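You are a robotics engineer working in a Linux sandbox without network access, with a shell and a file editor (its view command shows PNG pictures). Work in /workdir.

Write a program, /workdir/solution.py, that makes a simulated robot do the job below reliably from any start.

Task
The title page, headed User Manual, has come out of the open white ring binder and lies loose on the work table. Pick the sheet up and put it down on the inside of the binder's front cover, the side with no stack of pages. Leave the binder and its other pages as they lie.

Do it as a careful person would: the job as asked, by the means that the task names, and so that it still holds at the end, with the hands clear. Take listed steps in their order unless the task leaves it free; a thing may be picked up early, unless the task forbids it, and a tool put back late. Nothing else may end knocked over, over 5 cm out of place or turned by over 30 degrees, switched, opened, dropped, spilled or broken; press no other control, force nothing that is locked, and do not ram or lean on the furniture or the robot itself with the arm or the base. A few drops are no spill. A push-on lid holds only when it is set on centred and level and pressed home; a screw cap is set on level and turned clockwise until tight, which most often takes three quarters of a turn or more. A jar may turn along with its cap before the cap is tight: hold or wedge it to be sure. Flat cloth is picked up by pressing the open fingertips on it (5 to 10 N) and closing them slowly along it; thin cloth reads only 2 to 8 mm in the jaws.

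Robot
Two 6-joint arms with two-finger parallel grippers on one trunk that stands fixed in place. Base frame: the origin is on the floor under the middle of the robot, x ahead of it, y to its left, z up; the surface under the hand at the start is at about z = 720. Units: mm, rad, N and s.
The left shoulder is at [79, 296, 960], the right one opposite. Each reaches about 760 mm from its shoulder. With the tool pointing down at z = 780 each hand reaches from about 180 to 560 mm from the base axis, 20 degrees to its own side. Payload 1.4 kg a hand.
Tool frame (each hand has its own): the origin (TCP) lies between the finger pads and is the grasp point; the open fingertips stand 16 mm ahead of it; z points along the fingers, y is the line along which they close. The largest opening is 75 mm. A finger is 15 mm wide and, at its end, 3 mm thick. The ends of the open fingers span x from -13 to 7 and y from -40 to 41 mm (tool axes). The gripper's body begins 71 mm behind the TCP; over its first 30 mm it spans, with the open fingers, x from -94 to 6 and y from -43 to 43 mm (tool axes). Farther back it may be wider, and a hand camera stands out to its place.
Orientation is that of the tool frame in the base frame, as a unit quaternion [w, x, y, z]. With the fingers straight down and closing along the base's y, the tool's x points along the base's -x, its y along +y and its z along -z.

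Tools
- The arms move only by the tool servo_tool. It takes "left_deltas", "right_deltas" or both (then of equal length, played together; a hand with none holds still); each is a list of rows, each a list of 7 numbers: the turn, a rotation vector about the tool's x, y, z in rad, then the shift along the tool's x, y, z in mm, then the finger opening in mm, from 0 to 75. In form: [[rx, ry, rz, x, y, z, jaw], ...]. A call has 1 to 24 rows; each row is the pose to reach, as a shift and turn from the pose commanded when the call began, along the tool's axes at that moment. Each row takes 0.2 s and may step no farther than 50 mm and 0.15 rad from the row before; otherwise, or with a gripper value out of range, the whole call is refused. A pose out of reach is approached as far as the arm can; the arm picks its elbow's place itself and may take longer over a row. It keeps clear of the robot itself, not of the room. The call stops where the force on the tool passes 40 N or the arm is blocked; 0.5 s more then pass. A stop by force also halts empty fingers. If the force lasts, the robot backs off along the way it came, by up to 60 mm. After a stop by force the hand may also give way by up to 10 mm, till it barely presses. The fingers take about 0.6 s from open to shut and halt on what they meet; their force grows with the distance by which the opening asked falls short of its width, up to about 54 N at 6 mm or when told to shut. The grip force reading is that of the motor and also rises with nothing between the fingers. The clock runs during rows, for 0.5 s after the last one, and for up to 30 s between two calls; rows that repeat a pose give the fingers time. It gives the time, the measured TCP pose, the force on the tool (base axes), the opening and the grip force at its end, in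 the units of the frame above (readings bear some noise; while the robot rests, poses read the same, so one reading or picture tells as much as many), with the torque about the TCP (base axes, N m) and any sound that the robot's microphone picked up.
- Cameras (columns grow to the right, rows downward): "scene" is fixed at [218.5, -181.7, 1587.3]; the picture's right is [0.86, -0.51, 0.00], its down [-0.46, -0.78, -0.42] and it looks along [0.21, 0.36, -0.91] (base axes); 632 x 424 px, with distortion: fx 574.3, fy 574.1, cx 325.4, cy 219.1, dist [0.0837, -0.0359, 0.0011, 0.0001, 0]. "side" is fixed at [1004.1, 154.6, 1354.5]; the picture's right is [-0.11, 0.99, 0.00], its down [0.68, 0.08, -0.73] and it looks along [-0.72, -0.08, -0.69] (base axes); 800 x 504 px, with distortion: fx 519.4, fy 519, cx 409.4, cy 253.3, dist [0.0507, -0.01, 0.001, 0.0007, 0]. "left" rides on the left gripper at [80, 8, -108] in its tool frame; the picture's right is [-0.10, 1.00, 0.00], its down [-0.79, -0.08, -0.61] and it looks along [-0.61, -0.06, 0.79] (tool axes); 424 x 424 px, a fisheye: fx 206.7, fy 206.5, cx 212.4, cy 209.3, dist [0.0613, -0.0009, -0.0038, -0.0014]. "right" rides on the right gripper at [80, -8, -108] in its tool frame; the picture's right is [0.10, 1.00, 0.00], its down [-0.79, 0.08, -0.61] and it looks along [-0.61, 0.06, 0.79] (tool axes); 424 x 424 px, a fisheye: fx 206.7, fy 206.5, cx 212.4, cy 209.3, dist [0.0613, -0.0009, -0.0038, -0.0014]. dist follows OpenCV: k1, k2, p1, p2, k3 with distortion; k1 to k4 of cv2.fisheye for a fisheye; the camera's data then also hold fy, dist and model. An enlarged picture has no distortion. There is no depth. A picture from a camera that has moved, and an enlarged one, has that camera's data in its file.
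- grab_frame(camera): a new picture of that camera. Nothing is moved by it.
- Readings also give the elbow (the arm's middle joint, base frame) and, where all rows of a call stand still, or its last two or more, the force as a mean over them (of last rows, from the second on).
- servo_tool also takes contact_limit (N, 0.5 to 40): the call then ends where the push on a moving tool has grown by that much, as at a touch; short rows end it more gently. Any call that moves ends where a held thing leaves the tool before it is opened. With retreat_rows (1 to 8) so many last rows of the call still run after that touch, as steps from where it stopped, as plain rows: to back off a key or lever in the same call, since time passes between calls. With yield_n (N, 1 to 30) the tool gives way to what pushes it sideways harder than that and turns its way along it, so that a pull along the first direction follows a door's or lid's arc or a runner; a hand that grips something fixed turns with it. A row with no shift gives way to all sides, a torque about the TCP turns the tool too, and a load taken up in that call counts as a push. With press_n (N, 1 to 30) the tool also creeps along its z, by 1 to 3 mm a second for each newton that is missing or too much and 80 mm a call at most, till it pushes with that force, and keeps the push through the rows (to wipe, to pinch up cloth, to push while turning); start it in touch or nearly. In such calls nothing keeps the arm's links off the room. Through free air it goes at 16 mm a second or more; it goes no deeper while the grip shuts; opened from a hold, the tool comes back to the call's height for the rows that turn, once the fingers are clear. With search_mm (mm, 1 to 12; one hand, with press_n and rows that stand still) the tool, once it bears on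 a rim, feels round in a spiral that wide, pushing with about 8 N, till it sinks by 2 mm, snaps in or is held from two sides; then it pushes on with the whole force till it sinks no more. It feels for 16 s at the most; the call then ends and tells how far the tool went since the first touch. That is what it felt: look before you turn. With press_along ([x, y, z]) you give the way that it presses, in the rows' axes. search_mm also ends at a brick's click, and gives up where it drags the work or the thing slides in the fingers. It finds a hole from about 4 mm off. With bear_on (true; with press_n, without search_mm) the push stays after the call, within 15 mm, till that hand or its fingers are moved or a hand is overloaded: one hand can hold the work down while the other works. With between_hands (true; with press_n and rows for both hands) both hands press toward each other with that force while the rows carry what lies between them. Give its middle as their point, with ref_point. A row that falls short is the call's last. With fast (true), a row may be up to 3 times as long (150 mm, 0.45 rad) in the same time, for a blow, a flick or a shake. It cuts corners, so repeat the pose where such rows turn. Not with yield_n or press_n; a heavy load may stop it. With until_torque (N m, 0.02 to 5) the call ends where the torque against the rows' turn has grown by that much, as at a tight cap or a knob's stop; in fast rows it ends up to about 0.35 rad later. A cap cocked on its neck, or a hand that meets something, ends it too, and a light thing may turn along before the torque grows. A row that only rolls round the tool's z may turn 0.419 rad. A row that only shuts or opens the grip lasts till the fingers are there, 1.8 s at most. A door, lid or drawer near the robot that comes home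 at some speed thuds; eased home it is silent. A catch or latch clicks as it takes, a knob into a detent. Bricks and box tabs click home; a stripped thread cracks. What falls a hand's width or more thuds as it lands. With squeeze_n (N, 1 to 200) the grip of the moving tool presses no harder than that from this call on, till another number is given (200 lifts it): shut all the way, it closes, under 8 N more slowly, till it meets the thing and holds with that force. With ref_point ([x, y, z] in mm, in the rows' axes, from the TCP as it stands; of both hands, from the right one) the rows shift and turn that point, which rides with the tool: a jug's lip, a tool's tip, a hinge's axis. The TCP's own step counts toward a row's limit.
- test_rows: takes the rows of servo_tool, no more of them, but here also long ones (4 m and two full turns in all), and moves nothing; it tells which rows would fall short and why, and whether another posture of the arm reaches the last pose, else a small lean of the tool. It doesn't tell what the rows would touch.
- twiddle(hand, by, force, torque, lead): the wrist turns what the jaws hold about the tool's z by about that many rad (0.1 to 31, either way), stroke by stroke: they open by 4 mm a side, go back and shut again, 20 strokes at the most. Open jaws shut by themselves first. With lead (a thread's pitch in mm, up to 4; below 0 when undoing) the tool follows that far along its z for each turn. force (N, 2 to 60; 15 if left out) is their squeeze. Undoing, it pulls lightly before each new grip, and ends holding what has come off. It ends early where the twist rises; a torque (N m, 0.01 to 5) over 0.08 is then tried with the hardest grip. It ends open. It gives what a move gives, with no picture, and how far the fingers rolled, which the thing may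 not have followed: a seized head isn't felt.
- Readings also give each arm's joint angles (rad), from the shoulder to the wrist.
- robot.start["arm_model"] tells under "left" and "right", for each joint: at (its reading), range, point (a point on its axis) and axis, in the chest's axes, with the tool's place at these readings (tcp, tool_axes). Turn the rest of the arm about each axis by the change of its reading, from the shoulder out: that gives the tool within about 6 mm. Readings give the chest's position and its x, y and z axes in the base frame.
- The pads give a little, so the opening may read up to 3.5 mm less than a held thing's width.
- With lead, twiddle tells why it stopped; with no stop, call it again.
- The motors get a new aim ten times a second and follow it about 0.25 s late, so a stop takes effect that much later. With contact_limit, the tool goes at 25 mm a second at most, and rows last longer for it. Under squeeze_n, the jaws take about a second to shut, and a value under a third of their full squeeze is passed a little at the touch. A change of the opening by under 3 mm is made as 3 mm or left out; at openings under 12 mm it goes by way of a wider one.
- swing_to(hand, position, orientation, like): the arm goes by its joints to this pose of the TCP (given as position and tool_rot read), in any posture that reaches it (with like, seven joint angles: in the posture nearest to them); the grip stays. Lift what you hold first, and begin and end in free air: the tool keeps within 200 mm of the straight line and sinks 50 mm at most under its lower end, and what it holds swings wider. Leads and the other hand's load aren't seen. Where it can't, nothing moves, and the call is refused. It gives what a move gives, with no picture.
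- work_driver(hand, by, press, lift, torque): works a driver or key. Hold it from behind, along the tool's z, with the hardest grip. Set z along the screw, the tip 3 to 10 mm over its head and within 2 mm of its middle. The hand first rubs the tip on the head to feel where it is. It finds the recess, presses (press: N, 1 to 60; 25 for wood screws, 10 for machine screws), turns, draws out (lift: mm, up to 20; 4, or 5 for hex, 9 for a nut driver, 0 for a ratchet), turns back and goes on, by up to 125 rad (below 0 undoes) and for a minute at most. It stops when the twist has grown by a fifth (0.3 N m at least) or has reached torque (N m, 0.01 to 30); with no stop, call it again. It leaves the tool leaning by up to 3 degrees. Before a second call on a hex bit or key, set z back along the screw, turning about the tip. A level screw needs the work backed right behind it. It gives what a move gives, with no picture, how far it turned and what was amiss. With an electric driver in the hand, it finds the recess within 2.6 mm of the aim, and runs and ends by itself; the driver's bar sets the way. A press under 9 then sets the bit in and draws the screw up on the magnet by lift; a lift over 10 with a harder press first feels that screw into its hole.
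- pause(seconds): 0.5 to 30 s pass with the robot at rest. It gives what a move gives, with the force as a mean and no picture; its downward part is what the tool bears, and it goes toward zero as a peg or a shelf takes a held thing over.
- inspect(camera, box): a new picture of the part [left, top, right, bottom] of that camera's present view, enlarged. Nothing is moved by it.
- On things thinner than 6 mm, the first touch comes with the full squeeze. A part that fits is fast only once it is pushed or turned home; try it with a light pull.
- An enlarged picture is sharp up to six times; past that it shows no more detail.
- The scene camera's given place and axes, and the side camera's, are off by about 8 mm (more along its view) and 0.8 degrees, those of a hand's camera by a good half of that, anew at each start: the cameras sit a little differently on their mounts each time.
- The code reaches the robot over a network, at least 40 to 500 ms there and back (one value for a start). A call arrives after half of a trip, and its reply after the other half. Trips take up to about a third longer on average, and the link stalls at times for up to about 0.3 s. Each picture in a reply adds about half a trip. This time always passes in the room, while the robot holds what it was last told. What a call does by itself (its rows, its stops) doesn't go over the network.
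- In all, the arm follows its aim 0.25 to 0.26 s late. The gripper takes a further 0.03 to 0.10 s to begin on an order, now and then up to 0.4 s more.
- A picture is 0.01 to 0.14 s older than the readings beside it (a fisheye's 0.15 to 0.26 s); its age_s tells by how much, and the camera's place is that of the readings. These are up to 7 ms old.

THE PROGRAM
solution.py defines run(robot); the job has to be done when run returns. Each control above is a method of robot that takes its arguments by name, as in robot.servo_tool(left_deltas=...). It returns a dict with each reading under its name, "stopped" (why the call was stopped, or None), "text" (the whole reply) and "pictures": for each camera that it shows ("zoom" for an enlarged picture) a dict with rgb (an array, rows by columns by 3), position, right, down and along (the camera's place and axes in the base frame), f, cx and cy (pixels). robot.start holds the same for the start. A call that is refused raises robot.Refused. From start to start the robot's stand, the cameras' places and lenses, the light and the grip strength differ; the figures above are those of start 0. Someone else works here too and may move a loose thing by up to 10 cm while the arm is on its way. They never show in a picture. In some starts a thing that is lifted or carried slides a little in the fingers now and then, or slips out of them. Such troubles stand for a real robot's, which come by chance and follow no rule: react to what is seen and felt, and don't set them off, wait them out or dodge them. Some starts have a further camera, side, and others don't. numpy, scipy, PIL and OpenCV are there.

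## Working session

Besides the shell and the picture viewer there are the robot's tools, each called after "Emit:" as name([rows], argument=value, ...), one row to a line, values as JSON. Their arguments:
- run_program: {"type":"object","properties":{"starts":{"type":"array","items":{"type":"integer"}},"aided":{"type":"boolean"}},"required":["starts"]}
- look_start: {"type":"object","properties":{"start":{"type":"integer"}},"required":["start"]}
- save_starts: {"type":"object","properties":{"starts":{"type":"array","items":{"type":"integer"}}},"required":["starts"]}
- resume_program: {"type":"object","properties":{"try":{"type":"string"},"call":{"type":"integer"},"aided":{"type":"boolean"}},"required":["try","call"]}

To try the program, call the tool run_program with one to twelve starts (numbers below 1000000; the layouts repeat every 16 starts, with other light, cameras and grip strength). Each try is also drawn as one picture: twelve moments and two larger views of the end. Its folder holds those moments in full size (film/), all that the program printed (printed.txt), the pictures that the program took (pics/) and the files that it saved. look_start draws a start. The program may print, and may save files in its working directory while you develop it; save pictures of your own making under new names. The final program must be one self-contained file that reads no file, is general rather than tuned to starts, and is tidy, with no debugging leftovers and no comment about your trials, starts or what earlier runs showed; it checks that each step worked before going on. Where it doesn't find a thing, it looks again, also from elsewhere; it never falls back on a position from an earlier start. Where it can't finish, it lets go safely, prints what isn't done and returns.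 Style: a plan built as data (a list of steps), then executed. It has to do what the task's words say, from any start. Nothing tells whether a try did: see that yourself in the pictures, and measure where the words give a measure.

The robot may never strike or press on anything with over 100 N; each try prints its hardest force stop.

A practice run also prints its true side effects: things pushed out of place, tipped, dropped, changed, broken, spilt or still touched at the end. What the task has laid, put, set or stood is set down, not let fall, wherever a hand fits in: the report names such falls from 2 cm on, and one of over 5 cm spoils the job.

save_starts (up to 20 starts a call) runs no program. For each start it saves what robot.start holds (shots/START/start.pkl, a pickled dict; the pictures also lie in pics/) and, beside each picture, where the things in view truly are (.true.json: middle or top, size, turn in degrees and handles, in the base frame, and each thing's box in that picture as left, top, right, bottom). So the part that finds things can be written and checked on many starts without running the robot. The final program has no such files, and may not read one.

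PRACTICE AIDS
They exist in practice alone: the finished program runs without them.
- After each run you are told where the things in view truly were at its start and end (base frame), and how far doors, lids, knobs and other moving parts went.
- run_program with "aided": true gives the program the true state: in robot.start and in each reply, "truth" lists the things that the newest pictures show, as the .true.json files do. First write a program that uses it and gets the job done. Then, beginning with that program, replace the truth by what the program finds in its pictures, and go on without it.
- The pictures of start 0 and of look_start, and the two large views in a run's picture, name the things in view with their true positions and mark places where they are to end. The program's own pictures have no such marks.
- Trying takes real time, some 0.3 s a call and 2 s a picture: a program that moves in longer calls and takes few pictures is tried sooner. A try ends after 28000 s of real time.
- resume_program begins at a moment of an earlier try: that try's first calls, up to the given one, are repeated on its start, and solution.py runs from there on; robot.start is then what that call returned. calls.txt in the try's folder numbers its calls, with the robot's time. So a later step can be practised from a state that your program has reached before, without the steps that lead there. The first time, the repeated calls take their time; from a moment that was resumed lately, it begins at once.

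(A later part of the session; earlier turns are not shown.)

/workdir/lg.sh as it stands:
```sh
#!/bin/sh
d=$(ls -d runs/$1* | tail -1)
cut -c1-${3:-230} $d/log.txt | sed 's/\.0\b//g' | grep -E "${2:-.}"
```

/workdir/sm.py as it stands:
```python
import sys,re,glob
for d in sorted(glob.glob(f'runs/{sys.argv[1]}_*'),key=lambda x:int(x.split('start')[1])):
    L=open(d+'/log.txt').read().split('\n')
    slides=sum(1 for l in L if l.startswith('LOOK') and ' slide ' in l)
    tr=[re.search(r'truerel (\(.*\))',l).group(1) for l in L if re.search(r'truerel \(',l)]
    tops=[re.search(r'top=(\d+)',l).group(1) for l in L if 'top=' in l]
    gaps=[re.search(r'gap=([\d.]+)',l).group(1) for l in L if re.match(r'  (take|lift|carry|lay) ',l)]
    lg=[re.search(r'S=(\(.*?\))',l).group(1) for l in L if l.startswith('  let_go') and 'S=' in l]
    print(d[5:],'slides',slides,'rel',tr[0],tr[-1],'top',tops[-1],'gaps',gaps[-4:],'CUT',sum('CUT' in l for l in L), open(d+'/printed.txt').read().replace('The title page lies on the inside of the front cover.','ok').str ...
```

Emit:
run_program(starts=[4,5,6,7,8,9,10,11], aided=true)

```text
start 4: the program ran to its end; ended at 135 s after 76 calls; force stops 0; side effects: none; picture: runs/015_start4/film.png
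truly, at the start (base frame, mm): user manual page middle [701.0, 118.0, 720.0], its own corners [[552.0, 203.0, 720.0], [574.0, -12.0, 720.0], [851.0, 17.0, 720.0], [829.0, 232.0, 720.0]], 100% lying open; open front cover of the binder top [338.0, 68.0, 723.0], turned 96.0 degrees; binder ring half middle [349.0, -46.0, 743.0], turned to -0.0 degrees (shut 0.0, open 20.0); binder ring half middle [351.0, -67.0, 743.0], turned to -0.0 degrees (shut 0.0, open 20.0); ring binder middle [350.0, -57.0, 724.0], turned 96.0 degrees; important information page middle [359.0, -158.0, 727.0], its own corners [[211.0, -71.0, 732.0], [231.0, -286.0, 725.0], [508.0, -261.0, 725.0], [489.0, -46.0, 732.0]], 100% lying open; setting up page middle [361.0, -158.0, 726.0], its own corners [[212.0, -72.0, 731.0], [233.0, -287.0, 725.0], [511.0, -259.0, 725.0], [490.0, -44.0, 731.0]], 100% lying open; daily checks page middle [360.0, -157.0, 726.0], its own corners [[212.0, -72.0, 731.0], [233.0, -286.0, 724.0], [510.0, -259.0, 724.0], [490.0, -45.0, 731.0]], 100% lying open; service record page middle [359.0, -157.0, 725.0], its own corners [[211.0, -71.0, 731.0], [231.0, -285.0, 724.0], [509.0, -260.0, 724.0], [489.0, -45.0, 730.0]], 100% lying open; spare parts page middle [361.0, -157.0, 725.0], its own corners [[212.0, -72.0, 730.0], [234.0, -287.0, 724.0], [512.0, -258.0, 724.0], [490.0, -44.0, 730.0]], 100% lying open; fault log page middle [359.0, -157.0, 725.0], its own corners [[211.0, -71.0, 729.0], [231.0, -285.0, 724.0], [509.0, -260.0, 724.0], [489.0, -45.0, 729.0]], 100% lying open; ring lever middle [204.0, -71.0, 731.0], turned to -0.0 degrees (shut 0.0, open 40.0); warranty page middle [360.0, -157.0, 724.0], its own corners [[212.0, -71.0, 729.0], [232.0, -286.0, 723.0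], [510.0, -259.0, 723.0], [489.0, -44.0, 729.0]], 100% lying open; binder front cover middle [337.0, 86.0, 721.0], turned to 0.0 degrees (shut 97.0, open 0.0); binder back cover middle [364.0, -199.0, 721.0], turned to 0.0 degrees (shut 97.0, open 0.0); ring lever middle [497.0, -42.0, 731.0], turned to -0.0 degrees (shut 0.0, open 40.0)
truly, at the end (base frame, mm): user manual page middle [337.0, 89.0, 723.0], its own corners [[187.0, 173.0, 723.0], [211.0, -42.0, 723.0], [488.0, -11.0, 723.0], [464.0, 204.0, 723.0]], 100% lying open; open front cover of the binder top [338.0, 68.0, 723.0], turned 96.0 degrees; binder front cover middle [337.0, 86.0, 721.0], turned to 0.0 degrees (shut 97.0, open 0.0); binder back cover middle [364.0, -199.0, 721.0], turned to 0.0 degrees (shut 97.0, open 0.0); important information page middle [359.0, -158.0, 727.0], its own corners [[211.0, -71.0, 732.0], [231.0, -286.0, 726.0], [508.0, -261.0, 725.0], [489.0, -46.0, 732.0]], 100% lying open; setting up page middle [361.0, -158.0, 726.0], its own corners [[212.0, -72.0, 731.0], [233.0, -287.0, 725.0], [511.0, -259.0, 725.0], [490.0, -44.0, 732.0]], 100% lying open; service record page middle [359.0, -157.0, 726.0], its own corners [[211.0, -70.0, 731.0], [231.0, -285.0, 724.0], [509.0, -260.0, 724.0], [489.0, -45.0, 730.0]], 100% lying open; daily checks page middle [360.0, -157.0, 726.0], its own corners [[212.0, -72.0, 731.0], [233.0, -286.0, 724.0], [510.0, -259.0, 724.0], [490.0, -45.0, 731.0]], 100% lying open; spare parts page middle [361.0, -157.0, 725.0], its own corners [[212.0, -72.0, 730.0], [234.0, -287.0, 724.0], [512.0, -258.0, 724.0], [490.0, -44.0, 730.0]], 100% lying open; warranty page middle [360.0, -157.0, 724.0], its own corners [[212.0, -71.0, 729.0], [232.0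, -286.0, 723.0], [510.0, -259.0, 723.0], [489.0, -44.0, 729.0]], 100% lying open; eraser middle [500.0, -600.0, 726.0], turned 90.0 degrees; ring lever middle [204.0, -71.0, 731.0], turned to -0.0 degrees (shut 0.0, open 40.0); binder ring half middle [352.0, -67.0, 743.0], turned to -0.0 degrees (shut 0.0, open 20.0); binder ring half middle [349.0, -46.0, 743.0], turned to -0.0 degrees (shut 0.0, open 20.0)
truly, parts that move: binder ring half turns from 0 (shut) to 20 (open) degrees: -0 at the start, -0 to -0 on the way, -0 at the end; binder ring half turns from 0 (shut) to 20 (open) degrees: -0 at the start, -0 to -0 on the way, -0 at the end; ring lever turns from 0 (shut) to 40 (open) degrees: -0 at the start, -0 to -0 on the way, -0 at the end; binder front cover turns from 97 (shut) to 0 (open) degrees: 0 at the start, 0 to 0 on the way, 0 at the end; binder back cover turns from 97 (shut) to 0 (open) degrees: 0 at the start, 0 to 0 on the way, 0 at the end; ring lever turns from 0 (shut) to 40 (open) degrees: -0 at the start, -0 to -0 on the way, -0 at the end; ring lever turns from 0 (shut) to 40 (open) degrees: -0 at the start, -0 to -0 on the way, -0 at the end; pen button slides from 0 (shut) to 6 (open) mm: -0 at the start, -0 to -0 on the way, -0 at the end
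The title page lies on the inside of the front cover.

start 5: the program ran to its end; ended at 150 s after 102 calls; force stops 0; side effects: none; picture: runs/015_start5/film.png
truly, at the start (base frame, mm): user manual page middle [651.0, 168.0, 720.0], its own corners [[502.0, 253.0, 720.0], [524.0, 38.0, 720.0], [801.0, 67.0, 720.0], [779.0, 282.0, 720.0]], 100% lying open; open front cover of the binder top [288.0, 118.0, 723.0], turned 96.0 degrees; binder ring half middle [301.0, -17.0, 743.0], turned to -0.0 degrees (shut 0.0, open 20.0); binder ring half middle [299.0, 4.0, 743.0], turned to -0.0 degrees (shut 0.0, open 20.0); ring binder middle [300.0, -6.0, 724.0], turned 96.0 degrees; important information page middle [309.0, -108.0, 727.0], its own corners [[161.0, -21.0, 732.0], [181.0, -236.0, 725.0], [459.0, -211.0, 725.0], [439.0, 4.0, 732.0]], 100% lying open; setting up page middle [311.0, -107.0, 726.0], its own corners [[162.0, -22.0, 731.0], [183.0, -237.0, 725.0], [461.0, -209.0, 725.0], [440.0, 6.0, 731.0]], 100% lying open; daily checks page middle [310.0, -107.0, 726.0], its own corners [[162.0, -21.0, 731.0], [183.0, -236.0, 724.0], [460.0, -209.0, 724.0], [440.0, 5.0, 731.0]], 100% lying open; service record page middle [309.0, -107.0, 725.0], its own corners [[162.0, -20.0, 731.0], [181.0, -235.0, 724.0], [459.0, -210.0, 724.0], [439.0, 5.0, 730.0]], 100% lying open; spare parts page middle [311.0, -107.0, 725.0], its own corners [[162.0, -22.0, 730.0], [184.0, -237.0, 724.0], [462.0, -208.0, 724.0], [440.0, 7.0, 730.0]], 100% lying open; fault log page middle [310.0, -107.0, 725.0], its own corners [[161.0, -20.0, 729.0], [181.0, -235.0, 724.0], [459.0, -210.0, 724.0], [439.0, 5.0, 729.0]], 100% lying open; ring lever middle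 [154.0, -21.0, 731.0], turned to -0.0 degrees (shut 0.0, open 40.0); binder back cover middle [314.0, -149.0, 721.0], turned to 0.0 degrees (shut 97.0, open 0.0); binder front cover middle [287.0, 136.0, 721.0], turned to 0.0 degrees (shut 97.0, open 0.0); ring lever middle [447.0, 8.0, 731.0], turned to -0.0 degrees (shut 0.0, open 40.0); ballpoint pen middle [588.0, -205.0, 725.0], turned 41.0 degrees
truly, at the end (base frame, mm): user manual page middle [292.0, 133.0, 723.0], its own corners [[145.0, 222.0, 723.0], [162.0, 7.0, 723.0], [440.0, 28.0, 723.0], [424.0, 244.0, 723.0]], 100% lying open; open front cover of the binder top [288.0, 118.0, 723.0], turned 96.0 degrees; binder front cover middle [287.0, 136.0, 721.0], turned to 0.0 degrees (shut 97.0, open 0.0); eraser middle [450.0, -550.0, 726.0], turned 90.0 degrees; binder back cover middle [314.0, -149.0, 721.0], turned to 0.0 degrees (shut 97.0, open 0.0); binder ring half middle [299.0, 4.0, 743.0], turned to -0.0 degrees (shut 0.0, open 20.0); important information page middle [309.0, -108.0, 727.0], its own corners [[161.0, -21.0, 732.0], [181.0, -236.0, 726.0], [459.0, -211.0, 725.0], [439.0, 4.0, 732.0]], 100% lying open; setting up page middle [311.0, -107.0, 726.0], its own corners [[162.0, -22.0, 731.0], [184.0, -237.0, 725.0], [461.0, -209.0, 725.0], [440.0, 6.0, 732.0]], 100% lying open; spare parts page middle [311.0, -107.0, 725.0], its own corners [[162.0, -22.0, 730.0], [184.0, -237.0, 724.0], [462.0, -208.0, 724.0], [440.0, 7.0, 730.0]], 100% lying open; binder ring half middle [301.0, -17.0, 743.0], turned to -0.0 degrees (shut 0.0, open 20.0); ring binder middle [300.0, -6.0, 724.0], turned 96.0 degrees; ring lever middle [447.0, 8.0, 731.0], turned to -0.0 degrees (shut 0.0, open 40.0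); highlighter middle [605.0, -550.0, 728.0], turned 90.0 degrees
truly, parts that move: binder ring half turns from 0 (shut) to 20 (open) degrees: -0 at the start, -0 to -0 on the way, -0 at the end; binder ring half turns from 0 (shut) to 20 (open) degrees: -0 at the start, -0 to -0 on the way, -0 at the end; ring lever turns from 0 (shut) to 40 (open) degrees: -0 at the start, -0 to -0 on the way, -0 at the end; binder back cover turns from 97 (shut) to 0 (open) degrees: 0 at the start, 0 to 0 on the way, 0 at the end; binder front cover turns from 97 (shut) to 0 (open) degrees: 0 at the start, 0 to 0 on the way, 0 at the end; ring lever turns from 0 (shut) to 40 (open) degrees: -0 at the start, -0 to -0 on the way, -0 at the end; pen button slides from 0 (shut) to 6 (open) mm: -0 at the start, -0 to -0 on the way, -0 at the end; ring lever turns from 0 (shut) to 40 (open) degrees: -0 at the start, -0 to -0 on the way, -0 at the end
The title page lies on the inside of the front cover.

start 6: the program ran to its end; ended at 149 s after 78 calls; force stops 0; side effects: none; picture: runs/015_start6/film.png
truly, at the start (base frame, mm): user manual page middle [701.0, 218.0, 720.0], its own corners [[552.0, 303.0, 720.0], [574.0, 88.0, 720.0], [851.0, 117.0, 720.0], [829.0, 332.0, 720.0]], 100% lying open; open front cover of the binder top [338.0, 168.0, 723.0], turned 96.0 degrees; binder ring half middle [351.0, 33.0, 743.0], turned to -0.0 degrees (shut 0.0, open 20.0); ring lever middle [204.0, 29.0, 731.0], turned to -0.0 degrees (shut 0.0, open 40.0); important information page middle [359.0, -58.0, 727.0], its own corners [[211.0, 29.0, 732.0], [231.0, -186.0, 725.0], [509.0, -161.0, 725.0], [489.0, 54.0, 732.0]], 100% lying open; setting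 up page middle [361.0, -57.0, 726.0], its own corners [[212.0, 28.0, 731.0], [233.0, -187.0, 725.0], [511.0, -159.0, 725.0], [490.0, 56.0, 731.0]], 100% lying open; service record page middle [359.0, -57.0, 725.0], its own corners [[211.0, 30.0, 731.0], [231.0, -185.0, 724.0], [509.0, -160.0, 724.0], [489.0, 55.0, 730.0]], 100% lying open; daily checks page middle [360.0, -57.0, 726.0], its own corners [[212.0, 29.0, 731.0], [233.0, -186.0, 724.0], [510.0, -159.0, 724.0], [490.0, 56.0, 731.0]], 100% lying open; fault log page middle [359.0, -57.0, 725.0], its own corners [[211.0, 30.0, 729.0], [231.0, -185.0, 724.0], [509.0, -160.0, 724.0], [489.0, 55.0, 729.0]], 100% lying open; spare parts page middle [361.0, -57.0, 725.0], its own corners [[212.0, 28.0, 730.0], [234.0, -187.0, 724.0], [512.0, -158.0, 724.0], [490.0, 57.0, 730.0]], 100% lying open; binder ring half middle [349.0, 54.0, 743.0], turned to -0.0 degrees (shut 0.0, open 20.0); binder back cover middle [364.0, -99.0, 721.0], turned to 0.0 degrees (shut 97.0, open 0.0); binder front cover middle [337.0, 186.0, 721.0], turned to 0.0 degrees (shut 97.0, open 0.0); ring binder middle [350.0, 44.0, 724.0], turned 96.0 degrees; ring lever middle [497.0, 58.0, 731.0], turned to -0.0 degrees (shut 0.0, open 40.0); ballpoint pen middle [638.0, -155.0, 725.0], turned 41.0 degrees
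truly, at the end (base frame, mm): user manual page middle [338.0, 188.0, 723.0], its own corners [[189.0, 274.0, 723.0], [210.0, 59.0, 723.0], [488.0, 87.0, 723.0], [466.0, 302.0, 723.0]], 100% lying open; open front cover of the binder top [338.0, 168.0, 723.0], turned 96.0 degrees; binder front cover middle [337.0, 186.0, 721.0], turned to 0.0 degrees (shut 97.0, open 0.0); binder ring half middle [349.0, 54.0, 743.0], turned to -0.0 degrees (shut 0.0, open 20.0); eraser middle [500.0, -500.0, 726.0], turned 90.0 degrees; binder ring half middle [351.0, 33.0, 743.0], turned to -0.0 degrees (shut 0.0, open 20.0); ring binder middle [350.0, 44.0, 724.0], turned 96.0 degrees; ring lever middle [497.0, 58.0, 731.0], turned to -0.0 degrees (shut 0.0, open 40.0); ring lever middle [204.0, 29.0, 731.0], turned to -0.0 degrees (shut 0.0, open 40.0); binder back cover middle [364.0, -99.0, 721.0], turned to 0.0 degrees (shut 97.0, open 0.0); important information page middle [359.0, -58.0, 727.0], its own corners [[211.0, 29.0, 731.0], [231.0, -186.0, 726.0], [508.0, -161.0, 725.0], [489.0, 54.0, 732.0]], 100% lying open; setting up page middle [361.0, -57.0, 726.0], its own corners [[212.0, 28.0, 731.0], [233.0, -187.0, 725.0], [511.0, -159.0, 725.0], [490.0, 56.0, 732.0]], 100% lying open; service record page middle [359.0, -57.0, 725.0], its own corners [[211.0, 30.0, 731.0], [231.0, -185.0, 724.0], [509.0, -160.0, 724.0], [489.0, 55.0, 730.0]], 100% lying open
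truly, parts that move: binder ring half turns from 0 (shut) to 20 (open) degrees: -0 at the start, -0 to -0 on the way, -0 at the end; ring lever turns from 0 (shut) to 40 (open) degrees: -0 at the start, -0 to -0 on the way, -0 at the end; binder ring half turns from 0 (shut) to 20 (open) degrees: -0 at the start, -0 to -0 on the way, -0 at the end; binder back cover turns from 97 (shut) to 0 (open) degrees: 0 at the start, 0 to 0 on the way, 0 at the end; binder front cover turns from 97 (shut) to 0 (open) degrees: 0 at the start, 0 to 0 on the way, 0 at the end; ring lever turns from 0 (shut) to 40 (open) degrees: -0 at the start, -0 to -0 on the way, -0 at the end; ring lever turns from 0 (shut) to 40 (open) degrees: -0 at the start, -0 to -0 on the way, -0 at the end; binder ring half turns from 0 (shut) to 20 (open) degrees: -0 at the start, -0 to -0 on the way, -0 at the end
The title page lies on the inside of the front cover.

start 7: the program ran to its end; ended at 175 s after 97 calls; force stops 0; side effects: none; picture: runs/015_start7/film.png
truly, at the start (base frame, mm): user manual page middle [751.0, 168.0, 720.0], its own corners [[602.0, 253.0, 720.0], [624.0, 38.0, 720.0], [901.0, 67.0, 720.0], [879.0, 282.0, 720.0]], 100% lying open; open front cover of the binder top [388.0, 118.0, 723.0], turned 96.0 degrees; ring lever middle [254.0, -21.0, 731.0], turned to -0.0 degrees (shut 0.0, open 40.0); binder ring half middle [401.0, -17.0, 743.0], turned to -0.0 degrees (shut 0.0, open 20.0); binder ring half middle [399.0, 4.0, 743.0], turned to -0.0 degrees (shut 0.0, open 20.0); ring binder middle [400.0, -7.0, 724.0], turned 96.0 degrees; important information page middle [409.0, -108.0, 727.0], its own corners [[261.0, -21.0, 732.0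], [281.0, -236.0, 725.0], [558.0, -211.0, 725.0], [539.0, 4.0, 732.0]], 100% lying open; service record page middle [409.0, -107.0, 725.0], its own corners [[261.0, -21.0, 731.0], [281.0, -235.0, 724.0], [559.0, -210.0, 724.0], [539.0, 5.0, 730.0]], 100% lying open; setting up page middle [411.0, -108.0, 726.0], its own corners [[262.0, -22.0, 731.0], [283.0, -237.0, 725.0], [561.0, -209.0, 725.0], [540.0, 6.0, 731.0]], 100% lying open; daily checks page middle [410.0, -107.0, 726.0], its own corners [[262.0, -22.0, 731.0], [283.0, -236.0, 724.0], [560.0, -209.0, 724.0], [540.0, 5.0, 731.0]], 100% lying open; fault log page middle [409.0, -107.0, 725.0], its own corners [[261.0, -21.0, 729.0], [281.0, -235.0, 724.0], [559.0, -210.0, 724.0], [539.0, 5.0, 729.0]], 100% lying open; spare parts page middle [411.0, -107.0, 725.0], its own corners [[262.0, -22.0, 730.0], [284.0, -237.0, 724.0], [562.0, -208.0, 724.0], [540.0, 6.0, 730.0]], 100% lying open; warranty page middle [410.0, -107.0, 724.0], its own corners [[262.0, -21.0, 729.0], [282.0, -236.0, 723.0], [560.0, -209.0, 723.0], [539.0, 6.0, 729.0]], 100% lying open; binder back cover middle [414.0, -149.0, 721.0], turned to 0.0 degrees (shut 97.0, open 0.0); binder front cover middle [387.0, 136.0, 721.0], turned to 0.0 degrees (shut 97.0, open 0.0); ring lever middle [547.0, 8.0, 731.0], turned to -0.0 degrees (shut 0.0, open 40.0)
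truly, at the end (base frame, mm): user manual page middle [386.0, 137.0, 723.0], its own corners [[237.0, 222.0, 723.0], [260.0, 7.0, 723.0], [537.0, 37.0, 723.0], [514.0, 252.0, 723.0]], 100% lying open; open front cover of the binder top [388.0, 118.0, 723.0], turned 95.0 degrees; binder front cover middle [387.0, 136.0, 721.0], turned to 0.0 degrees (shut 97.0, open 0.0); binder ring half middle [399.0, 4.0, 743.0], turned to -0.0 degrees (shut 0.0, open 20.0); binder back cover middle [414.0, -149.0, 721.0], turned to 0.0 degrees (shut 97.0, open 0.0); eraser middle [550.0, -550.0, 726.0], turned 90.0 degrees; binder ring half middle [401.0, -17.0, 743.0], turned to -0.0 degrees (shut 0.0, open 20.0); ring binder middle [400.0, -7.0, 724.0], turned 95.0 degrees; important information page middle [409.0, -108.0, 727.0], its own corners [[261.0, -21.0, 732.0], [281.0, -236.0, 726.0], [558.0, -211.0, 725.0], [539.0, 4.0, 732.0]], 100% lying open; setting up page middle [411.0, -108.0, 726.0], its own corners [[262.0, -22.0, 731.0], [283.0, -237.0, 725.0], [561.0, -209.0, 725.0], [540.0, 5.0, 732.0]], 100% lying open; service record page middle [409.0, -107.0, 726.0], its own corners [[261.0, -21.0, 731.0], [281.0, -235.0, 724.0], [559.0, -210.0, 724.0], [539.0, 5.0, 730.0]], 100% lying open; daily checks page middle [410.0, -108.0, 726.0], its own corners [[262.0, -22.0, 731.0], [283.0, -236.0, 724.0], [560.0, -209.0, 724.0], [540.0, 5.0, 731.0]], 100% lying open; fault log page middle [409.0, -107.0, 725.0], its own corners [[261.0, -21.0, 729.0], [281.0, -235.0, 724.0], [559.0, -210.0, 724.0], [539.0, 5.0, 729.0]], 100% lying open; spare parts page middle [411.0, -107.0, 725.0], its own corners [[262.0, -22.0, 730.0], [284.0, -237.0, 724.0], [562.0, -208.0, 724.0],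 [540.0, 6.0, 730.0]], 100% lying open; warranty page middle [410.0, -107.0, 724.0], its own corners [[262.0, -21.0, 729.0], [282.0, -236.0, 723.0], [560.0, -209.0, 723.0], [539.0, 5.0, 729.0]], 100% lying open; ring lever middle [254.0, -21.0, 731.0], turned to -0.0 degrees (shut 0.0, open 40.0)
truly, parts that move: ring lever turns from 0 (shut) to 40 (open) degrees: -0 at the start, -0 to -0 on the way, -0 at the end; binder ring half turns from 0 (shut) to 20 (open) degrees: -0 at the start, -0 to -0 on the way, -0 at the end; binder ring half turns from 0 (shut) to 20 (open) degrees: -0 at the start, -0 to -0 on the way, -0 at the end; binder back cover turns from 97 (shut) to 0 (open) degrees: 0 at the start, 0 to 0 on the way, 0 at the end; binder front cover turns from 97 (shut) to 0 (open) degrees: 0 at the start, 0 to 0 on the way, 0 at the end; ring lever turns from 0 (shut) to 40 (open) degrees: -0 at the start, -0 to -0 on the way, -0 at the end; ring lever turns from 0 (shut) to 40 (open) degrees: -0 at the start, -0 to -0 on the way, -0 at the end; pen button slides from 0 (shut) to 6 (open) mm: -0 at the start, -0 to -0 on the way, -0 at the end
The title page lies on the inside of the front cover.

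start 8: the program ran to its end; ended at 133 s after 75 calls; force stops 0; side effects: none; picture: runs/015_start8/film.png
truly, at the start (base frame, mm): user manual page middle [701.0, 118.0, 720.0], its own corners [[552.0, 203.0, 720.0], [574.0, -12.0, 720.0], [851.0, 17.0, 720.0], [829.0, 232.0, 720.0]], 100% lying open; open front cover of the binder top [338.0, 68.0, 723.0], turned 96.0 degrees; binder ring half middle [349.0, -46.0, 743.0], turned to -0.0 degrees (shut 0.0, open 20.0); binder ring half middle [351.0, -67.0, 743.0], turned to -0.0 degrees (shut 0.0, open 20.0); ring binder middle [350.0, -57.0, 724.0], turned 96.0 degrees; important information page middle [359.0, -158.0, 727.0], its own corners [[211.0, -71.0, 732.0], [231.0, -286.0, 725.0], [508.0, -261.0, 725.0], [489.0, -46.0, 732.0]], 100% lying open; setting up page middle [361.0, -158.0, 726.0], its own corners [[212.0, -72.0, 731.0], [233.0, -287.0, 725.0], [511.0, -259.0, 725.0], [490.0, -44.0, 731.0]], 100% lying open; daily checks page middle [360.0, -157.0, 726.0], its own corners [[212.0, -72.0, 731.0], [233.0, -286.0, 724.0], [510.0, -259.0, 724.0], [490.0, -45.0, 731.0]], 100% lying open; ring lever middle [204.0, -71.0, 731.0], turned to -0.0 degrees (shut 0.0, open 40.0); service record page middle [359.0, -157.0, 725.0], its own corners [[211.0, -71.0, 731.0], [231.0, -285.0, 724.0], [509.0, -260.0, 724.0], [489.0, -45.0, 730.0]], 100% lying open; spare parts page middle [361.0, -157.0, 725.0], its own corners [[212.0, -72.0, 730.0], [234.0, -287.0, 724.0], [512.0, -258.0, 724.0], [490.0, -44.0, 730.0]], 100% lying open; fault log page middle [359.0, -157.0, 725.0], its own corners [[211.0, -71.0, 729.0], [231.0, -285.0, 724.0], [509.0, -260.0, 724.0], [489.0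, -45.0, 729.0]], 100% lying open; binder front cover middle [337.0, 86.0, 721.0], turned to 0.0 degrees (shut 97.0, open 0.0); binder back cover middle [364.0, -199.0, 721.0], turned to 0.0 degrees (shut 97.0, open 0.0); ring lever middle [497.0, -42.0, 731.0], turned to -0.0 degrees (shut 0.0, open 40.0); ballpoint pen middle [638.0, -255.0, 725.0], turned 41.0 degrees
truly, at the end (base frame, mm): user manual page middle [338.0, 90.0, 723.0], its own corners [[188.0, 174.0, 723.0], [212.0, -41.0, 723.0], [489.0, -10.0, 723.0], [465.0, 205.0, 723.0]], 100% lying open; open front cover of the binder top [338.0, 69.0, 723.0], turned 96.0 degrees; binder front cover middle [336.0, 87.0, 721.0], turned to 0.0 degrees (shut 97.0, open 0.0); binder back cover middle [365.0, -198.0, 721.0], turned to 0.0 degrees (shut 97.0, open 0.0); important information page middle [359.0, -157.0, 727.0], its own corners [[212.0, -70.0, 731.0], [231.0, -285.0, 726.0], [509.0, -260.0, 725.0], [489.0, -45.0, 732.0]], 100% lying open; setting up page middle [361.0, -157.0, 726.0], its own corners [[212.0, -71.0, 731.0], [234.0, -286.0, 725.0], [511.0, -258.0, 725.0], [490.0, -43.0, 732.0]], 100% lying open; spare parts page middle [361.0, -156.0, 725.0], its own corners [[212.0, -71.0, 729.0], [235.0, -286.0, 724.0], [512.0, -257.0, 724.0], [490.0, -42.0, 730.0]], 100% lying open; eraser middle [500.0, -600.0, 726.0], turned 90.0 degrees; binder ring half middle [349.0, -45.0, 743.0], turned to -0.0 degrees (shut 0.0, open 20.0); ring lever middle [204.0, -70.0, 731.0], turned to -0.0 degrees (shut 0.0, open 40.0); binder ring half middle [352.0, -66.0, 743.0], turned to -0.0 degrees (shut 0.0, open 20.0)
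truly, parts that move: binder ring half turns from 0 (shut) to 20 (open) degrees: -0 at the start, -0 to -0 on the way, -0 at the end; binder ring half turns from 0 (shut) to 20 (open) degrees: -0 at the start, -0 to -0 on the way, -0 at the end; ring lever turns from 0 (shut) to 40 (open) degrees: -0 at the start, -0 to -0 on the way, -0 at the end; binder front cover turns from 97 (shut) to 0 (open) degrees: 0 at the start, 0 to 0 on the way, 0 at the end; binder back cover turns from 97 (shut) to 0 (open) degrees: 0 at the start, 0 to 0 on the way, 0 at the end; ring lever turns from 0 (shut) to 40 (open) degrees: -0 at the start, -0 to -0 on the way, -0 at the end; ring lever turns from 0 (shut) to 40 (open) degrees: -0 at the start, -0 to -0 on the way, -0 at the end; pen button slides from 0 (shut) to 6 (open) mm: -0 at the start, -0 to -0 on the way, -0 at the end
The title page lies on the inside of the front cover.

start 9: the program ran to its end; ended at 140 s after 88 calls; force stops 0; side effects: none; picture: runs/015_start9/film.png
truly, at the start (base frame, mm): user manual page middle [651.0, 168.0, 720.0], its own corners [[502.0, 253.0, 720.0], [524.0, 38.0, 720.0], [801.0, 67.0, 720.0], [779.0, 282.0, 720.0]], 100% lying open; open front cover of the binder top [288.0, 118.0, 723.0], turned 96.0 degrees; binder ring half middle [301.0, -17.0, 743.0], turned to -0.0 degrees (shut 0.0, open 20.0); binder ring half middle [299.0, 4.0, 743.0], turned to -0.0 degrees (shut 0.0, open 20.0); ring binder middle [300.0, -7.0, 724.0], turned 96.0 degrees; important information page middle [309.0, -108.0, 727.0], its own corners [[161.0, -21.0, 732.0], [181.0, -236.0, 725.0], [458.0, -211.0, 725.0], [439.0, 4.0, 732.0]], 100% lying open; setting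 up page middle [311.0, -108.0, 726.0], its own corners [[162.0, -22.0, 731.0], [183.0, -237.0, 725.0], [461.0, -209.0, 725.0], [440.0, 6.0, 731.0]], 100% lying open; daily checks page middle [310.0, -107.0, 726.0], its own corners [[162.0, -22.0, 731.0], [183.0, -236.0, 724.0], [460.0, -209.0, 724.0], [440.0, 5.0, 731.0]], 100% lying open; service record page middle [309.0, -107.0, 725.0], its own corners [[161.0, -21.0, 731.0], [181.0, -235.0, 724.0], [459.0, -210.0, 724.0], [439.0, 5.0, 730.0]], 100% lying open; spare parts page middle [311.0, -107.0, 725.0], its own corners [[162.0, -22.0, 730.0], [184.0, -237.0, 724.0], [462.0, -208.0, 724.0], [440.0, 6.0, 730.0]], 100% lying open; fault log page middle [309.0, -107.0, 725.0], its own corners [[161.0, -21.0, 729.0], [181.0, -235.0, 724.0], [459.0, -210.0, 724.0], [439.0, 5.0, 729.0]], 100% lying open; ring lever middle [154.0, -21.0, 731.0], turned to -0.0 degrees (shut 0.0, open 40.0); binder back cover middle [314.0, -149.0, 721.0], turned to 0.0 degrees (shut 97.0, open 0.0); binder front cover middle [287.0, 136.0, 721.0], turned to 0.0 degrees (shut 97.0, open 0.0); ring lever middle [447.0, 8.0, 731.0], turned to -0.0 degrees (shut 0.0, open 40.0); ballpoint pen middle [588.0, -205.0, 725.0], turned 41.0 degrees
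truly, at the end (base frame, mm): user manual page middle [292.0, 135.0, 724.0], its own corners [[144.0, 221.0, 724.0], [165.0, 6.0, 723.0], [443.0, 34.0, 723.0], [421.0, 249.0, 723.0]], 100% lying open; open front cover of the binder top [288.0, 118.0, 723.0], turned 96.0 degrees; binder front cover middle [287.0, 136.0, 721.0], turned to 0.0 degrees (shut 97.0, open 0.0); eraser middle [450.0, -550.0, 726.0], turned 90.0 degrees; binder back cover middle [314.0, -149.0, 721.0], turned to 0.0 degrees (shut 97.0, open 0.0); binder ring half middle [299.0, 4.0, 743.0], turned to -0.0 degrees (shut 0.0, open 20.0); important information page middle [309.0, -108.0, 727.0], its own corners [[161.0, -21.0, 732.0], [181.0, -236.0, 725.0], [458.0, -211.0, 725.0], [439.0, 4.0, 732.0]], 100% lying open; setting up page middle [311.0, -108.0, 726.0], its own corners [[162.0, -22.0, 731.0], [183.0, -237.0, 725.0], [461.0, -209.0, 725.0], [440.0, 6.0, 731.0]], 100% lying open; service record page middle [309.0, -107.0, 725.0], its own corners [[161.0, -21.0, 731.0], [181.0, -235.0, 724.0], [459.0, -210.0, 724.0], [439.0, 5.0, 730.0]], 100% lying open; spare parts page middle [311.0, -107.0, 725.0], its own corners [[162.0, -22.0, 730.0], [184.0, -237.0, 724.0], [462.0, -208.0, 724.0], [440.0, 6.0, 730.0]], 100% lying open; binder ring half middle [301.0, -17.0, 743.0], turned to -0.0 degrees (shut 0.0, open 20.0); ring binder middle [300.0, -7.0, 724.0], turned 96.0 degrees; ring lever middle [447.0, 8.0, 731.0], turned to -0.0 degrees (shut 0.0, open 40.0); highlighter middle [605.0, -550.0, 728.0], turned 90.0 degrees
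truly, parts that move: binder ring half turns from 0 (shut) to 20 (open) degrees: -0 at the start, -0 to -0 on the way, -0 at the end; binder ring half turns from 0 (shut) to 20 (open) degrees: -0 at the start, -0 to -0 on the way, -0 at the end; ring lever turns from 0 (shut) to 40 (open) degrees: -0 at the start, -0 to -0 on the way, -0 at the end; binder back cover turns from 97 (shut) to 0 (open) degrees: 0 at the start, 0 to 0 on the way, 0 at the end; binder front cover turns from 97 (shut) to 0 (open) degrees: 0 at the start, 0 to 0 on the way, 0 at the end; ring lever turns from 0 (shut) to 40 (open) degrees: -0 at the start, -0 to -0 on the way, -0 at the end; pen button slides from 0 (shut) to 6 (open) mm: -0 at the start, -0 to -0 on the way, -0 at the end; ring lever turns from 0 (shut) to 40 (open) degrees: -0 at the start, -0 to -0 on the way, -0 at the end
The title page lies on the inside of the front cover.

start 10: the program ran to its end; ended at 152 s after 90 calls; force stops 0; side effects: none; picture: runs/015_start10/film.png
truly, at the start (base frame, mm): user manual page middle [701.0, 218.0, 720.0], its own corners [[552.0, 303.0, 720.0], [574.0, 88.0, 720.0], [851.0, 117.0, 720.0], [829.0, 332.0, 720.0]], 100% lying open; open front cover of the binder top [338.0, 168.0, 723.0], turned 96.0 degrees; binder ring half middle [351.0, 33.0, 743.0], turned to -0.0 degrees (shut 0.0, open 20.0); ring lever middle [204.0, 29.0, 731.0], turned to -0.0 degrees (shut 0.0, open 40.0); binder ring half middle [349.0, 54.0, 743.0], turned to -0.0 degrees (shut 0.0, open 20.0); ring binder middle [350.0, 43.0, 724.0], turned 96.0 degrees; important information page middle [359.0, -58.0, 727.0], its own corners [[211.0, 29.0, 732.0], [231.0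, -186.0, 725.0], [508.0, -161.0, 725.0], [489.0, 54.0, 732.0]], 100% lying open; service record page middle [359.0, -57.0, 725.0], its own corners [[211.0, 29.0, 731.0], [231.0, -185.0, 724.0], [509.0, -160.0, 724.0], [489.0, 55.0, 730.0]], 100% lying open; setting up page middle [361.0, -58.0, 726.0], its own corners [[212.0, 28.0, 731.0], [233.0, -187.0, 725.0], [511.0, -159.0, 725.0], [490.0, 56.0, 731.0]], 100% lying open; fault log page middle [359.0, -57.0, 725.0], its own corners [[211.0, 29.0, 729.0], [231.0, -185.0, 724.0], [509.0, -160.0, 724.0], [489.0, 55.0, 729.0]], 100% lying open; spare parts page middle [361.0, -57.0, 725.0], its own corners [[212.0, 28.0, 730.0], [234.0, -187.0, 724.0], [512.0, -158.0, 724.0], [490.0, 56.0, 730.0]], 100% lying open; binder back cover middle [364.0, -99.0, 721.0], turned to 0.0 degrees (shut 97.0, open 0.0); binder front cover middle [337.0, 186.0, 721.0], turned to 0.0 degrees (shut 97.0, open 0.0); ring lever middle [497.0, 58.0, 731.0], turned to -0.0 degrees (shut 0.0, open 40.0); ballpoint pen middle [638.0, -155.0, 725.0], turned 41.0 degrees
truly, at the end (base frame, mm): user manual page middle [336.0, 188.0, 723.0], its own corners [[188.0, 274.0, 723.0], [209.0, 59.0, 723.0], [486.0, 87.0, 723.0], [465.0, 302.0, 723.0]], 100% lying open; open front cover of the binder top [338.0, 168.0, 723.0], turned 95.0 degrees; binder front cover middle [337.0, 186.0, 721.0], turned to 0.0 degrees (shut 97.0, open 0.0); binder ring half middle [349.0, 54.0, 743.0], turned to -0.0 degrees (shut 0.0, open 20.0); eraser middle [500.0, -500.0, 726.0], turned 90.0 degrees; binder ring half middle [351.0, 33.0, 743.0], turned to -0.0 degrees (shut 0.0, open 20.0); ring binder middle [350.0, 43.0, 724.0], turned 95.0 degrees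; ring lever middle [497.0, 58.0, 731.0], turned to -0.0 degrees (shut 0.0, open 40.0); ring lever middle [204.0, 29.0, 731.0], turned to -0.0 degrees (shut 0.0, open 40.0); binder back cover middle [364.0, -99.0, 721.0], turned to 0.0 degrees (shut 97.0, open 0.0)
truly, parts that move: binder ring half turns from 0 (shut) to 20 (open) degrees: -0 at the start, -0 to -0 on the way, -0 at the end; ring lever turns from 0 (shut) to 40 (open) degrees: -0 at the start, -0 to -0 on the way, -0 at the end; binder ring half turns from 0 (shut) to 20 (open) degrees: -0 at the start, -0 to -0 on the way, -0 at the end; binder back cover turns from 97 (shut) to 0 (open) degrees: 0 at the start, 0 to 0 on the way, 0 at the end; binder front cover turns from 97 (shut) to 0 (open) degrees: 0 at the start, 0 to 0 on the way, 0 at the end; ring lever turns from 0 (shut) to 40 (open) degrees: -0 at the start, -0 to -0 on the way, -0 at the end; ring lever turns from 0 (shut) to 40 (open) degrees: -0 at the start, -0 to -0 on the way, -0 at the end; pen button slides from 0 (shut) to 6 (open) mm: -0 at the start, -0 to -0 on the way, -0 at the end
The title page lies on the inside of the front cover.

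start 11: the program ran to its end; ended at 140 s after 82 calls; force stops 0; side effects: none; picture: runs/015_start11/film.png
truly, at the start (base frame, mm): user manual page middle [751.0, 168.0, 720.0], its own corners [[602.0, 253.0, 720.0], [624.0, 38.0, 720.0], [901.0, 67.0, 720.0], [879.0, 282.0, 720.0]], 100% lying open; open front cover of the binder top [388.0, 118.0, 723.0], turned 96.0 degrees; ring lever middle [254.0, -21.0, 731.0], turned to -0.0 degrees (shut 0.0, open 40.0); binder ring half middle [401.0, -17.0, 743.0], turned to -0.0 degrees (shut 0.0, open 20.0); binder ring half middle [399.0, 4.0, 743.0], turned to -0.0 degrees (shut 0.0, open 20.0); binder front cover middle [387.0, 136.0, 721.0], turned to 0.0 degrees (shut 97.0, open 0.0); ring binder middle [400.0, -6.0, 724.0], turned 96.0 degrees; important information page middle [409.0, -108.0, 727.0], its own corners [[261.0, -21.0, 732.0], [281.0, -236.0, 725.0], [559.0, -211.0, 725.0], [539.0, 4.0, 732.0]], 100% lying open; service record page middle [409.0, -107.0, 725.0], its own corners [[262.0, -20.0, 731.0], [281.0, -235.0, 724.0], [559.0, -210.0, 724.0], [539.0, 5.0, 730.0]], 100% lying open; setting up page middle [411.0, -107.0, 726.0], its own corners [[262.0, -22.0, 731.0], [283.0, -237.0, 725.0], [561.0, -209.0, 725.0], [540.0, 6.0, 731.0]], 100% lying open; daily checks page middle [410.0, -107.0, 726.0], its own corners [[262.0, -21.0, 731.0], [283.0, -236.0, 724.0], [560.0, -209.0, 724.0], [540.0, 6.0, 731.0]], 100% lying open; fault log page middle [410.0, -107.0, 725.0], its own corners [[261.0, -20.0, 729.0], [281.0, -235.0, 724.0], [559.0, -210.0, 724.0], [539.0, 5.0, 729.0]], 100% lying open; spare parts page middle [411.0, -107.0, 725.0], its own corners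 [[262.0, -22.0, 730.0], [284.0, -237.0, 724.0], [562.0, -208.0, 724.0], [540.0, 7.0, 730.0]], 100% lying open; warranty page middle [410.0, -107.0, 724.0], its own corners [[262.0, -21.0, 729.0], [282.0, -236.0, 723.0], [560.0, -209.0, 723.0], [539.0, 6.0, 729.0]], 100% lying open; binder back cover middle [414.0, -149.0, 721.0], turned to 0.0 degrees (shut 97.0, open 0.0); ring lever middle [547.0, 8.0, 731.0], turned to -0.0 degrees (shut 0.0, open 40.0)
truly, at the end (base frame, mm): user manual page middle [383.0, 138.0, 723.0], its own corners [[234.0, 224.0, 723.0], [256.0, 9.0, 723.0], [533.0, 37.0, 723.0], [512.0, 252.0, 723.0]], 100% lying open; open front cover of the binder top [388.0, 118.0, 723.0], turned 96.0 degrees; binder front cover middle [387.0, 136.0, 721.0], turned to 0.0 degrees (shut 97.0, open 0.0); binder ring half middle [399.0, 4.0, 743.0], turned to -0.0 degrees (shut 0.0, open 20.0); binder back cover middle [414.0, -149.0, 721.0], turned to 0.0 degrees (shut 97.0, open 0.0); eraser middle [550.0, -550.0, 726.0], turned 90.0 degrees; binder ring half middle [401.0, -17.0, 743.0], turned to -0.0 degrees (shut 0.0, open 20.0); ring binder middle [400.0, -6.0, 724.0], turned 96.0 degrees; important information page middle [409.0, -108.0, 727.0], its own corners [[261.0, -21.0, 732.0], [281.0, -236.0, 726.0], [558.0, -211.0, 725.0], [539.0, 4.0, 732.0]], 100% lying open; setting up page middle [411.0, -107.0, 726.0], its own corners [[262.0, -22.0, 731.0], [283.0, -237.0, 725.0], [561.0, -209.0, 725.0], [540.0, 6.0, 732.0]], 100% lying open; service record page middle [409.0, -107.0, 726.0], its own corners [[261.0, -20.0, 731.0], [281.0, -235.0, 724.0], [559.0, -210.0, 724.0], [539.0, 5.0, 730.0]], 100% lying open; spare parts page middle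 [411.0, -107.0, 725.0], its own corners [[262.0, -22.0, 730.0], [284.0, -236.0, 724.0], [562.0, -208.0, 724.0], [540.0, 7.0, 730.0]], 100% lying open; ring lever middle [254.0, -21.0, 731.0], turned to -0.0 degrees (shut 0.0, open 40.0)
truly, parts that move: ring lever turns from 0 (shut) to 40 (open) degrees: -0 at the start, -0 to -0 on the way, -0 at the end; binder ring half turns from 0 (shut) to 20 (open) degrees: -0 at the start, -0 to -0 on the way, -0 at the end; binder ring half turns from 0 (shut) to 20 (open) degrees: -0 at the start, -0 to -0 on the way, -0 at the end; binder front cover turns from 97 (shut) to 0 (open) degrees: 0 at the start, 0 to 0 on the way, 0 at the end; binder back cover turns from 97 (shut) to 0 (open) degrees: 0 at the start, 0 to 0 on the way, 0 at the end; ring lever turns from 0 (shut) to 40 (open) degrees: -0 at the start, -0 to -0 on the way, -0 at the end; ring lever turns from 0 (shut) to 40 (open) degrees: -0 at the start, -0 to -0 on the way, -0 at the end; pen button slides from 0 (shut) to 6 (open) mm: -0 at the start, -0 to -0 on the way, -0 at the end
The title page lies on the inside of the front cover.
```

```bash
cd /workdir && python sm.py 015 && for i in 4 5 6 7 8 9 10 11; do ./lg.sh 015_start$i '  (lift|carry|lay) ' 170; done
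```

```text
015_start4 slides 3 rel (366 132 0.4) (1 139 0.8) top 724 gaps ['1.4', '1.4', '1.4', '1.4'] CUT 0 ok
015_start5 slides 4 rel (366 131 0.4) (6 131 -1.2) top 724 gaps ['1.4', '1.4', '1.4', '1.4'] CUT 2 ok
015_start6 slides 3 rel (366 131 0.4) (2 137 0.2) top 724 gaps ['1.4', '1.4', '1.4', '1.4'] CUT 0 ok
015_start7 slides 4 rel (366 132 0.4) (-2 137 1.6) top 724 gaps ['1.6', '1.6', '1.3', '1.3'] CUT 0 ok
015_start8 slides 3 rel (366 132 0.4) (2 138 0.8) top 724 gaps ['1.6', '1.6', '1.6', '1.6'] CUT 0 ok
015_start9 slides 3 rel (366 132 0.4) (6 135 0.2) top 730 gaps ['1.6', '1.4', '1.4', '1.4'] CUT 1 ok
015_start10 slides 4 rel (366 132 0.4) (-2 138 1.2) top 724 gaps ['1.5', '1.5', '1.5', '1.5'] CUT 0 ok
015_start11 slides 3 rel (366 131 0.4) (-3 137 0.2) top 724 gaps ['1.4', '1.4', '1.4', '1.4'] CUT 0 ok
  lift t=91.8 aim=[484, 393, 975] off=[1, 0, -7] F=[-5, -1, -4] gap=1.4 S=(461 392 38.8) z=[985, 770, 755, 967] top=985 open=0.18   
  carry t=95.8 aim=[353, 29, 965] off=[1, -2, 7] F=[1, -0, 2] gap=1.4 S=(342 32 2.7) z=[986, 771, 763, 976] top=986 open=0.11   
  lay t=101 aim=[330, 184, 739] off=[0, -0, 1] F=[1, 0, 4] gap=1.4 S=(332 86 4.9) z=[729, 723, 723, 743] top=743 open=1   
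  lift t=86.6 aim=[450, 442, 975] off=[2, -0, -5] F=[0, 0, -2] gap=1.4 S=(445 440 36.9) z=[967, 751, 760, 974] top=974 open=0.1   
  carry t=90.4 aim=[334, 89, 965] off=[1, -0, 4] F=[1, 0, 1] gap=1.4 S=(326 86 1.3) z=[963, 748, 760, 973] top=973 open=0.14   
  lay t=95.6 aim=[319, 244, 742] off=[1, 0, -1] F=[-1, -2, 4] gap=1.4 S=(326 141 7.7) z=[736, 723, 721, 742] top=746 open=1   
  lift t=101.9 aim=[405, 501, 975] off=[4, -0, -4] F=[-1, 1, -2] gap=1.4 S=(391 482 41.8) z=[983, 768, 762, 975] top=983 open=0.16   
  carry t=105.9 aim=[355, 138, 965] off=[1, -1, 4] F=[1, 1, 3] gap=1.4 S=(339 143 5) z=[979, 765, 767, 982] top=982 open=0.13   
  lay t=111.3 aim=[341, 293, 742] off=[0, 1, -1] F=[0, -2, 1] gap=1.4 S=(336 195 5.5) z=[743, 723, 723, 738] top=747 open=1   
  lift t=99.5 aim=[451, 446, 975] off=[2, 0, -4] F=[3, 1, 0] gap=1.6 S=(449 448 38.9) z=[971, 756, 762, 977] top=977 open=0.09   
  carry t=103.5 aim=[408, 93, 965] off=[-0, -0, 6] F=[1, 0, 2] gap=1.3 S=(404 88 4.8) z=[969, 754, 764, 977] top=977 open=0.14   
  lay t=109 aim=[391, 247, 740] off=[0, 0, -0] F=[-2, -3, 5] gap=1.3 S=(394 142 6.3) z=[733, 723, 723, 742] top=743 open=1   
  lift t=87.5 aim=[476, 389, 975] off=[3, 1, -4] F=[-2, 1, -1] gap=1.6 S=(459 386 36.9) z=[987, 772, 767, 979] top=987 open=0.17   
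  carry t=91.5 aim=[351, 29, 965] off=[0, -1, 5] F=[-1, 0, 2] gap=1.6 S=(338 39 5.2) z=[984, 768, 766, 981] top=984 open=0.08   
  lay t=96.8 aim=[341, 184, 741] off=[1, 0, 1] F=[-0, -1, 3] gap=1.6 S=(342 97 5) z=[746, 723, 723, 739] top=748 open=1   
  lift t=93.7 aim=[456, 445, 975] off=[1, 0, -6] F=[6, 4, 1] gap=1.4 S=(429 438 40.7) z=[991, 781, 756, 970] top=991 open=0.2   
  carry t=97.7 aim=[340, 85, 965] off=[1, -1, 5] F=[1, 0, 2] gap=1.4 S=(322 96 7.3) z=[990, 779, 762, 977] top=990 open=0.14   
  lay t=103 aim=[316, 238, 741] off=[-1, -0, -1] F=[-0, -4, 4] gap=1.4 S=(314 145 4.5) z=[741, 723, 723, 737] top=746 open=1   
  lift t=107.5 aim=[414, 508, 975] off=[3, 1, -4] F=[2, 3, -1] gap=1.5 S=(393 483 41.6) z=[989, 774, 753, 967] top=989 open=0.11   
  carry t=111.5 aim=[359, 134, 965] off=[2, -0, 4] F=[3, 0, 2] gap=1.5 S=(334 143 4.7) z=[983, 768, 754, 969] top=983 open=0.12   
  lay t=116.7 aim=[337, 288, 742] off=[-1, -0, -1] F=[-1, -3, 2] gap=1.5 S=(334 184 5.3) z=[740, 723, 723, 743] top=748 open=1   
  lift t=93.8 aim=[451, 447, 975] off=[1, -0, -7] F=[-0, 1, -2] gap=1.4 S=(443 448 41.5) z=[977, 762, 764, 979] top=979 open=0.1   
  carry t=97.6 aim=[409, 85, 965] off=[0, -1, 6] F=[0, -1, 3] gap=1.4 S=(404 82 4.1) z=[975, 761, 771, 985] top=985 open=0.15   
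  lay t=102.8 aim=[392, 241, 740] off=[-0, -0, 0] F=[-2, -0, 4] gap=1.4 S=(393 142 5.9) z=[732, 723, 723, 744] top=744 open=1   
```

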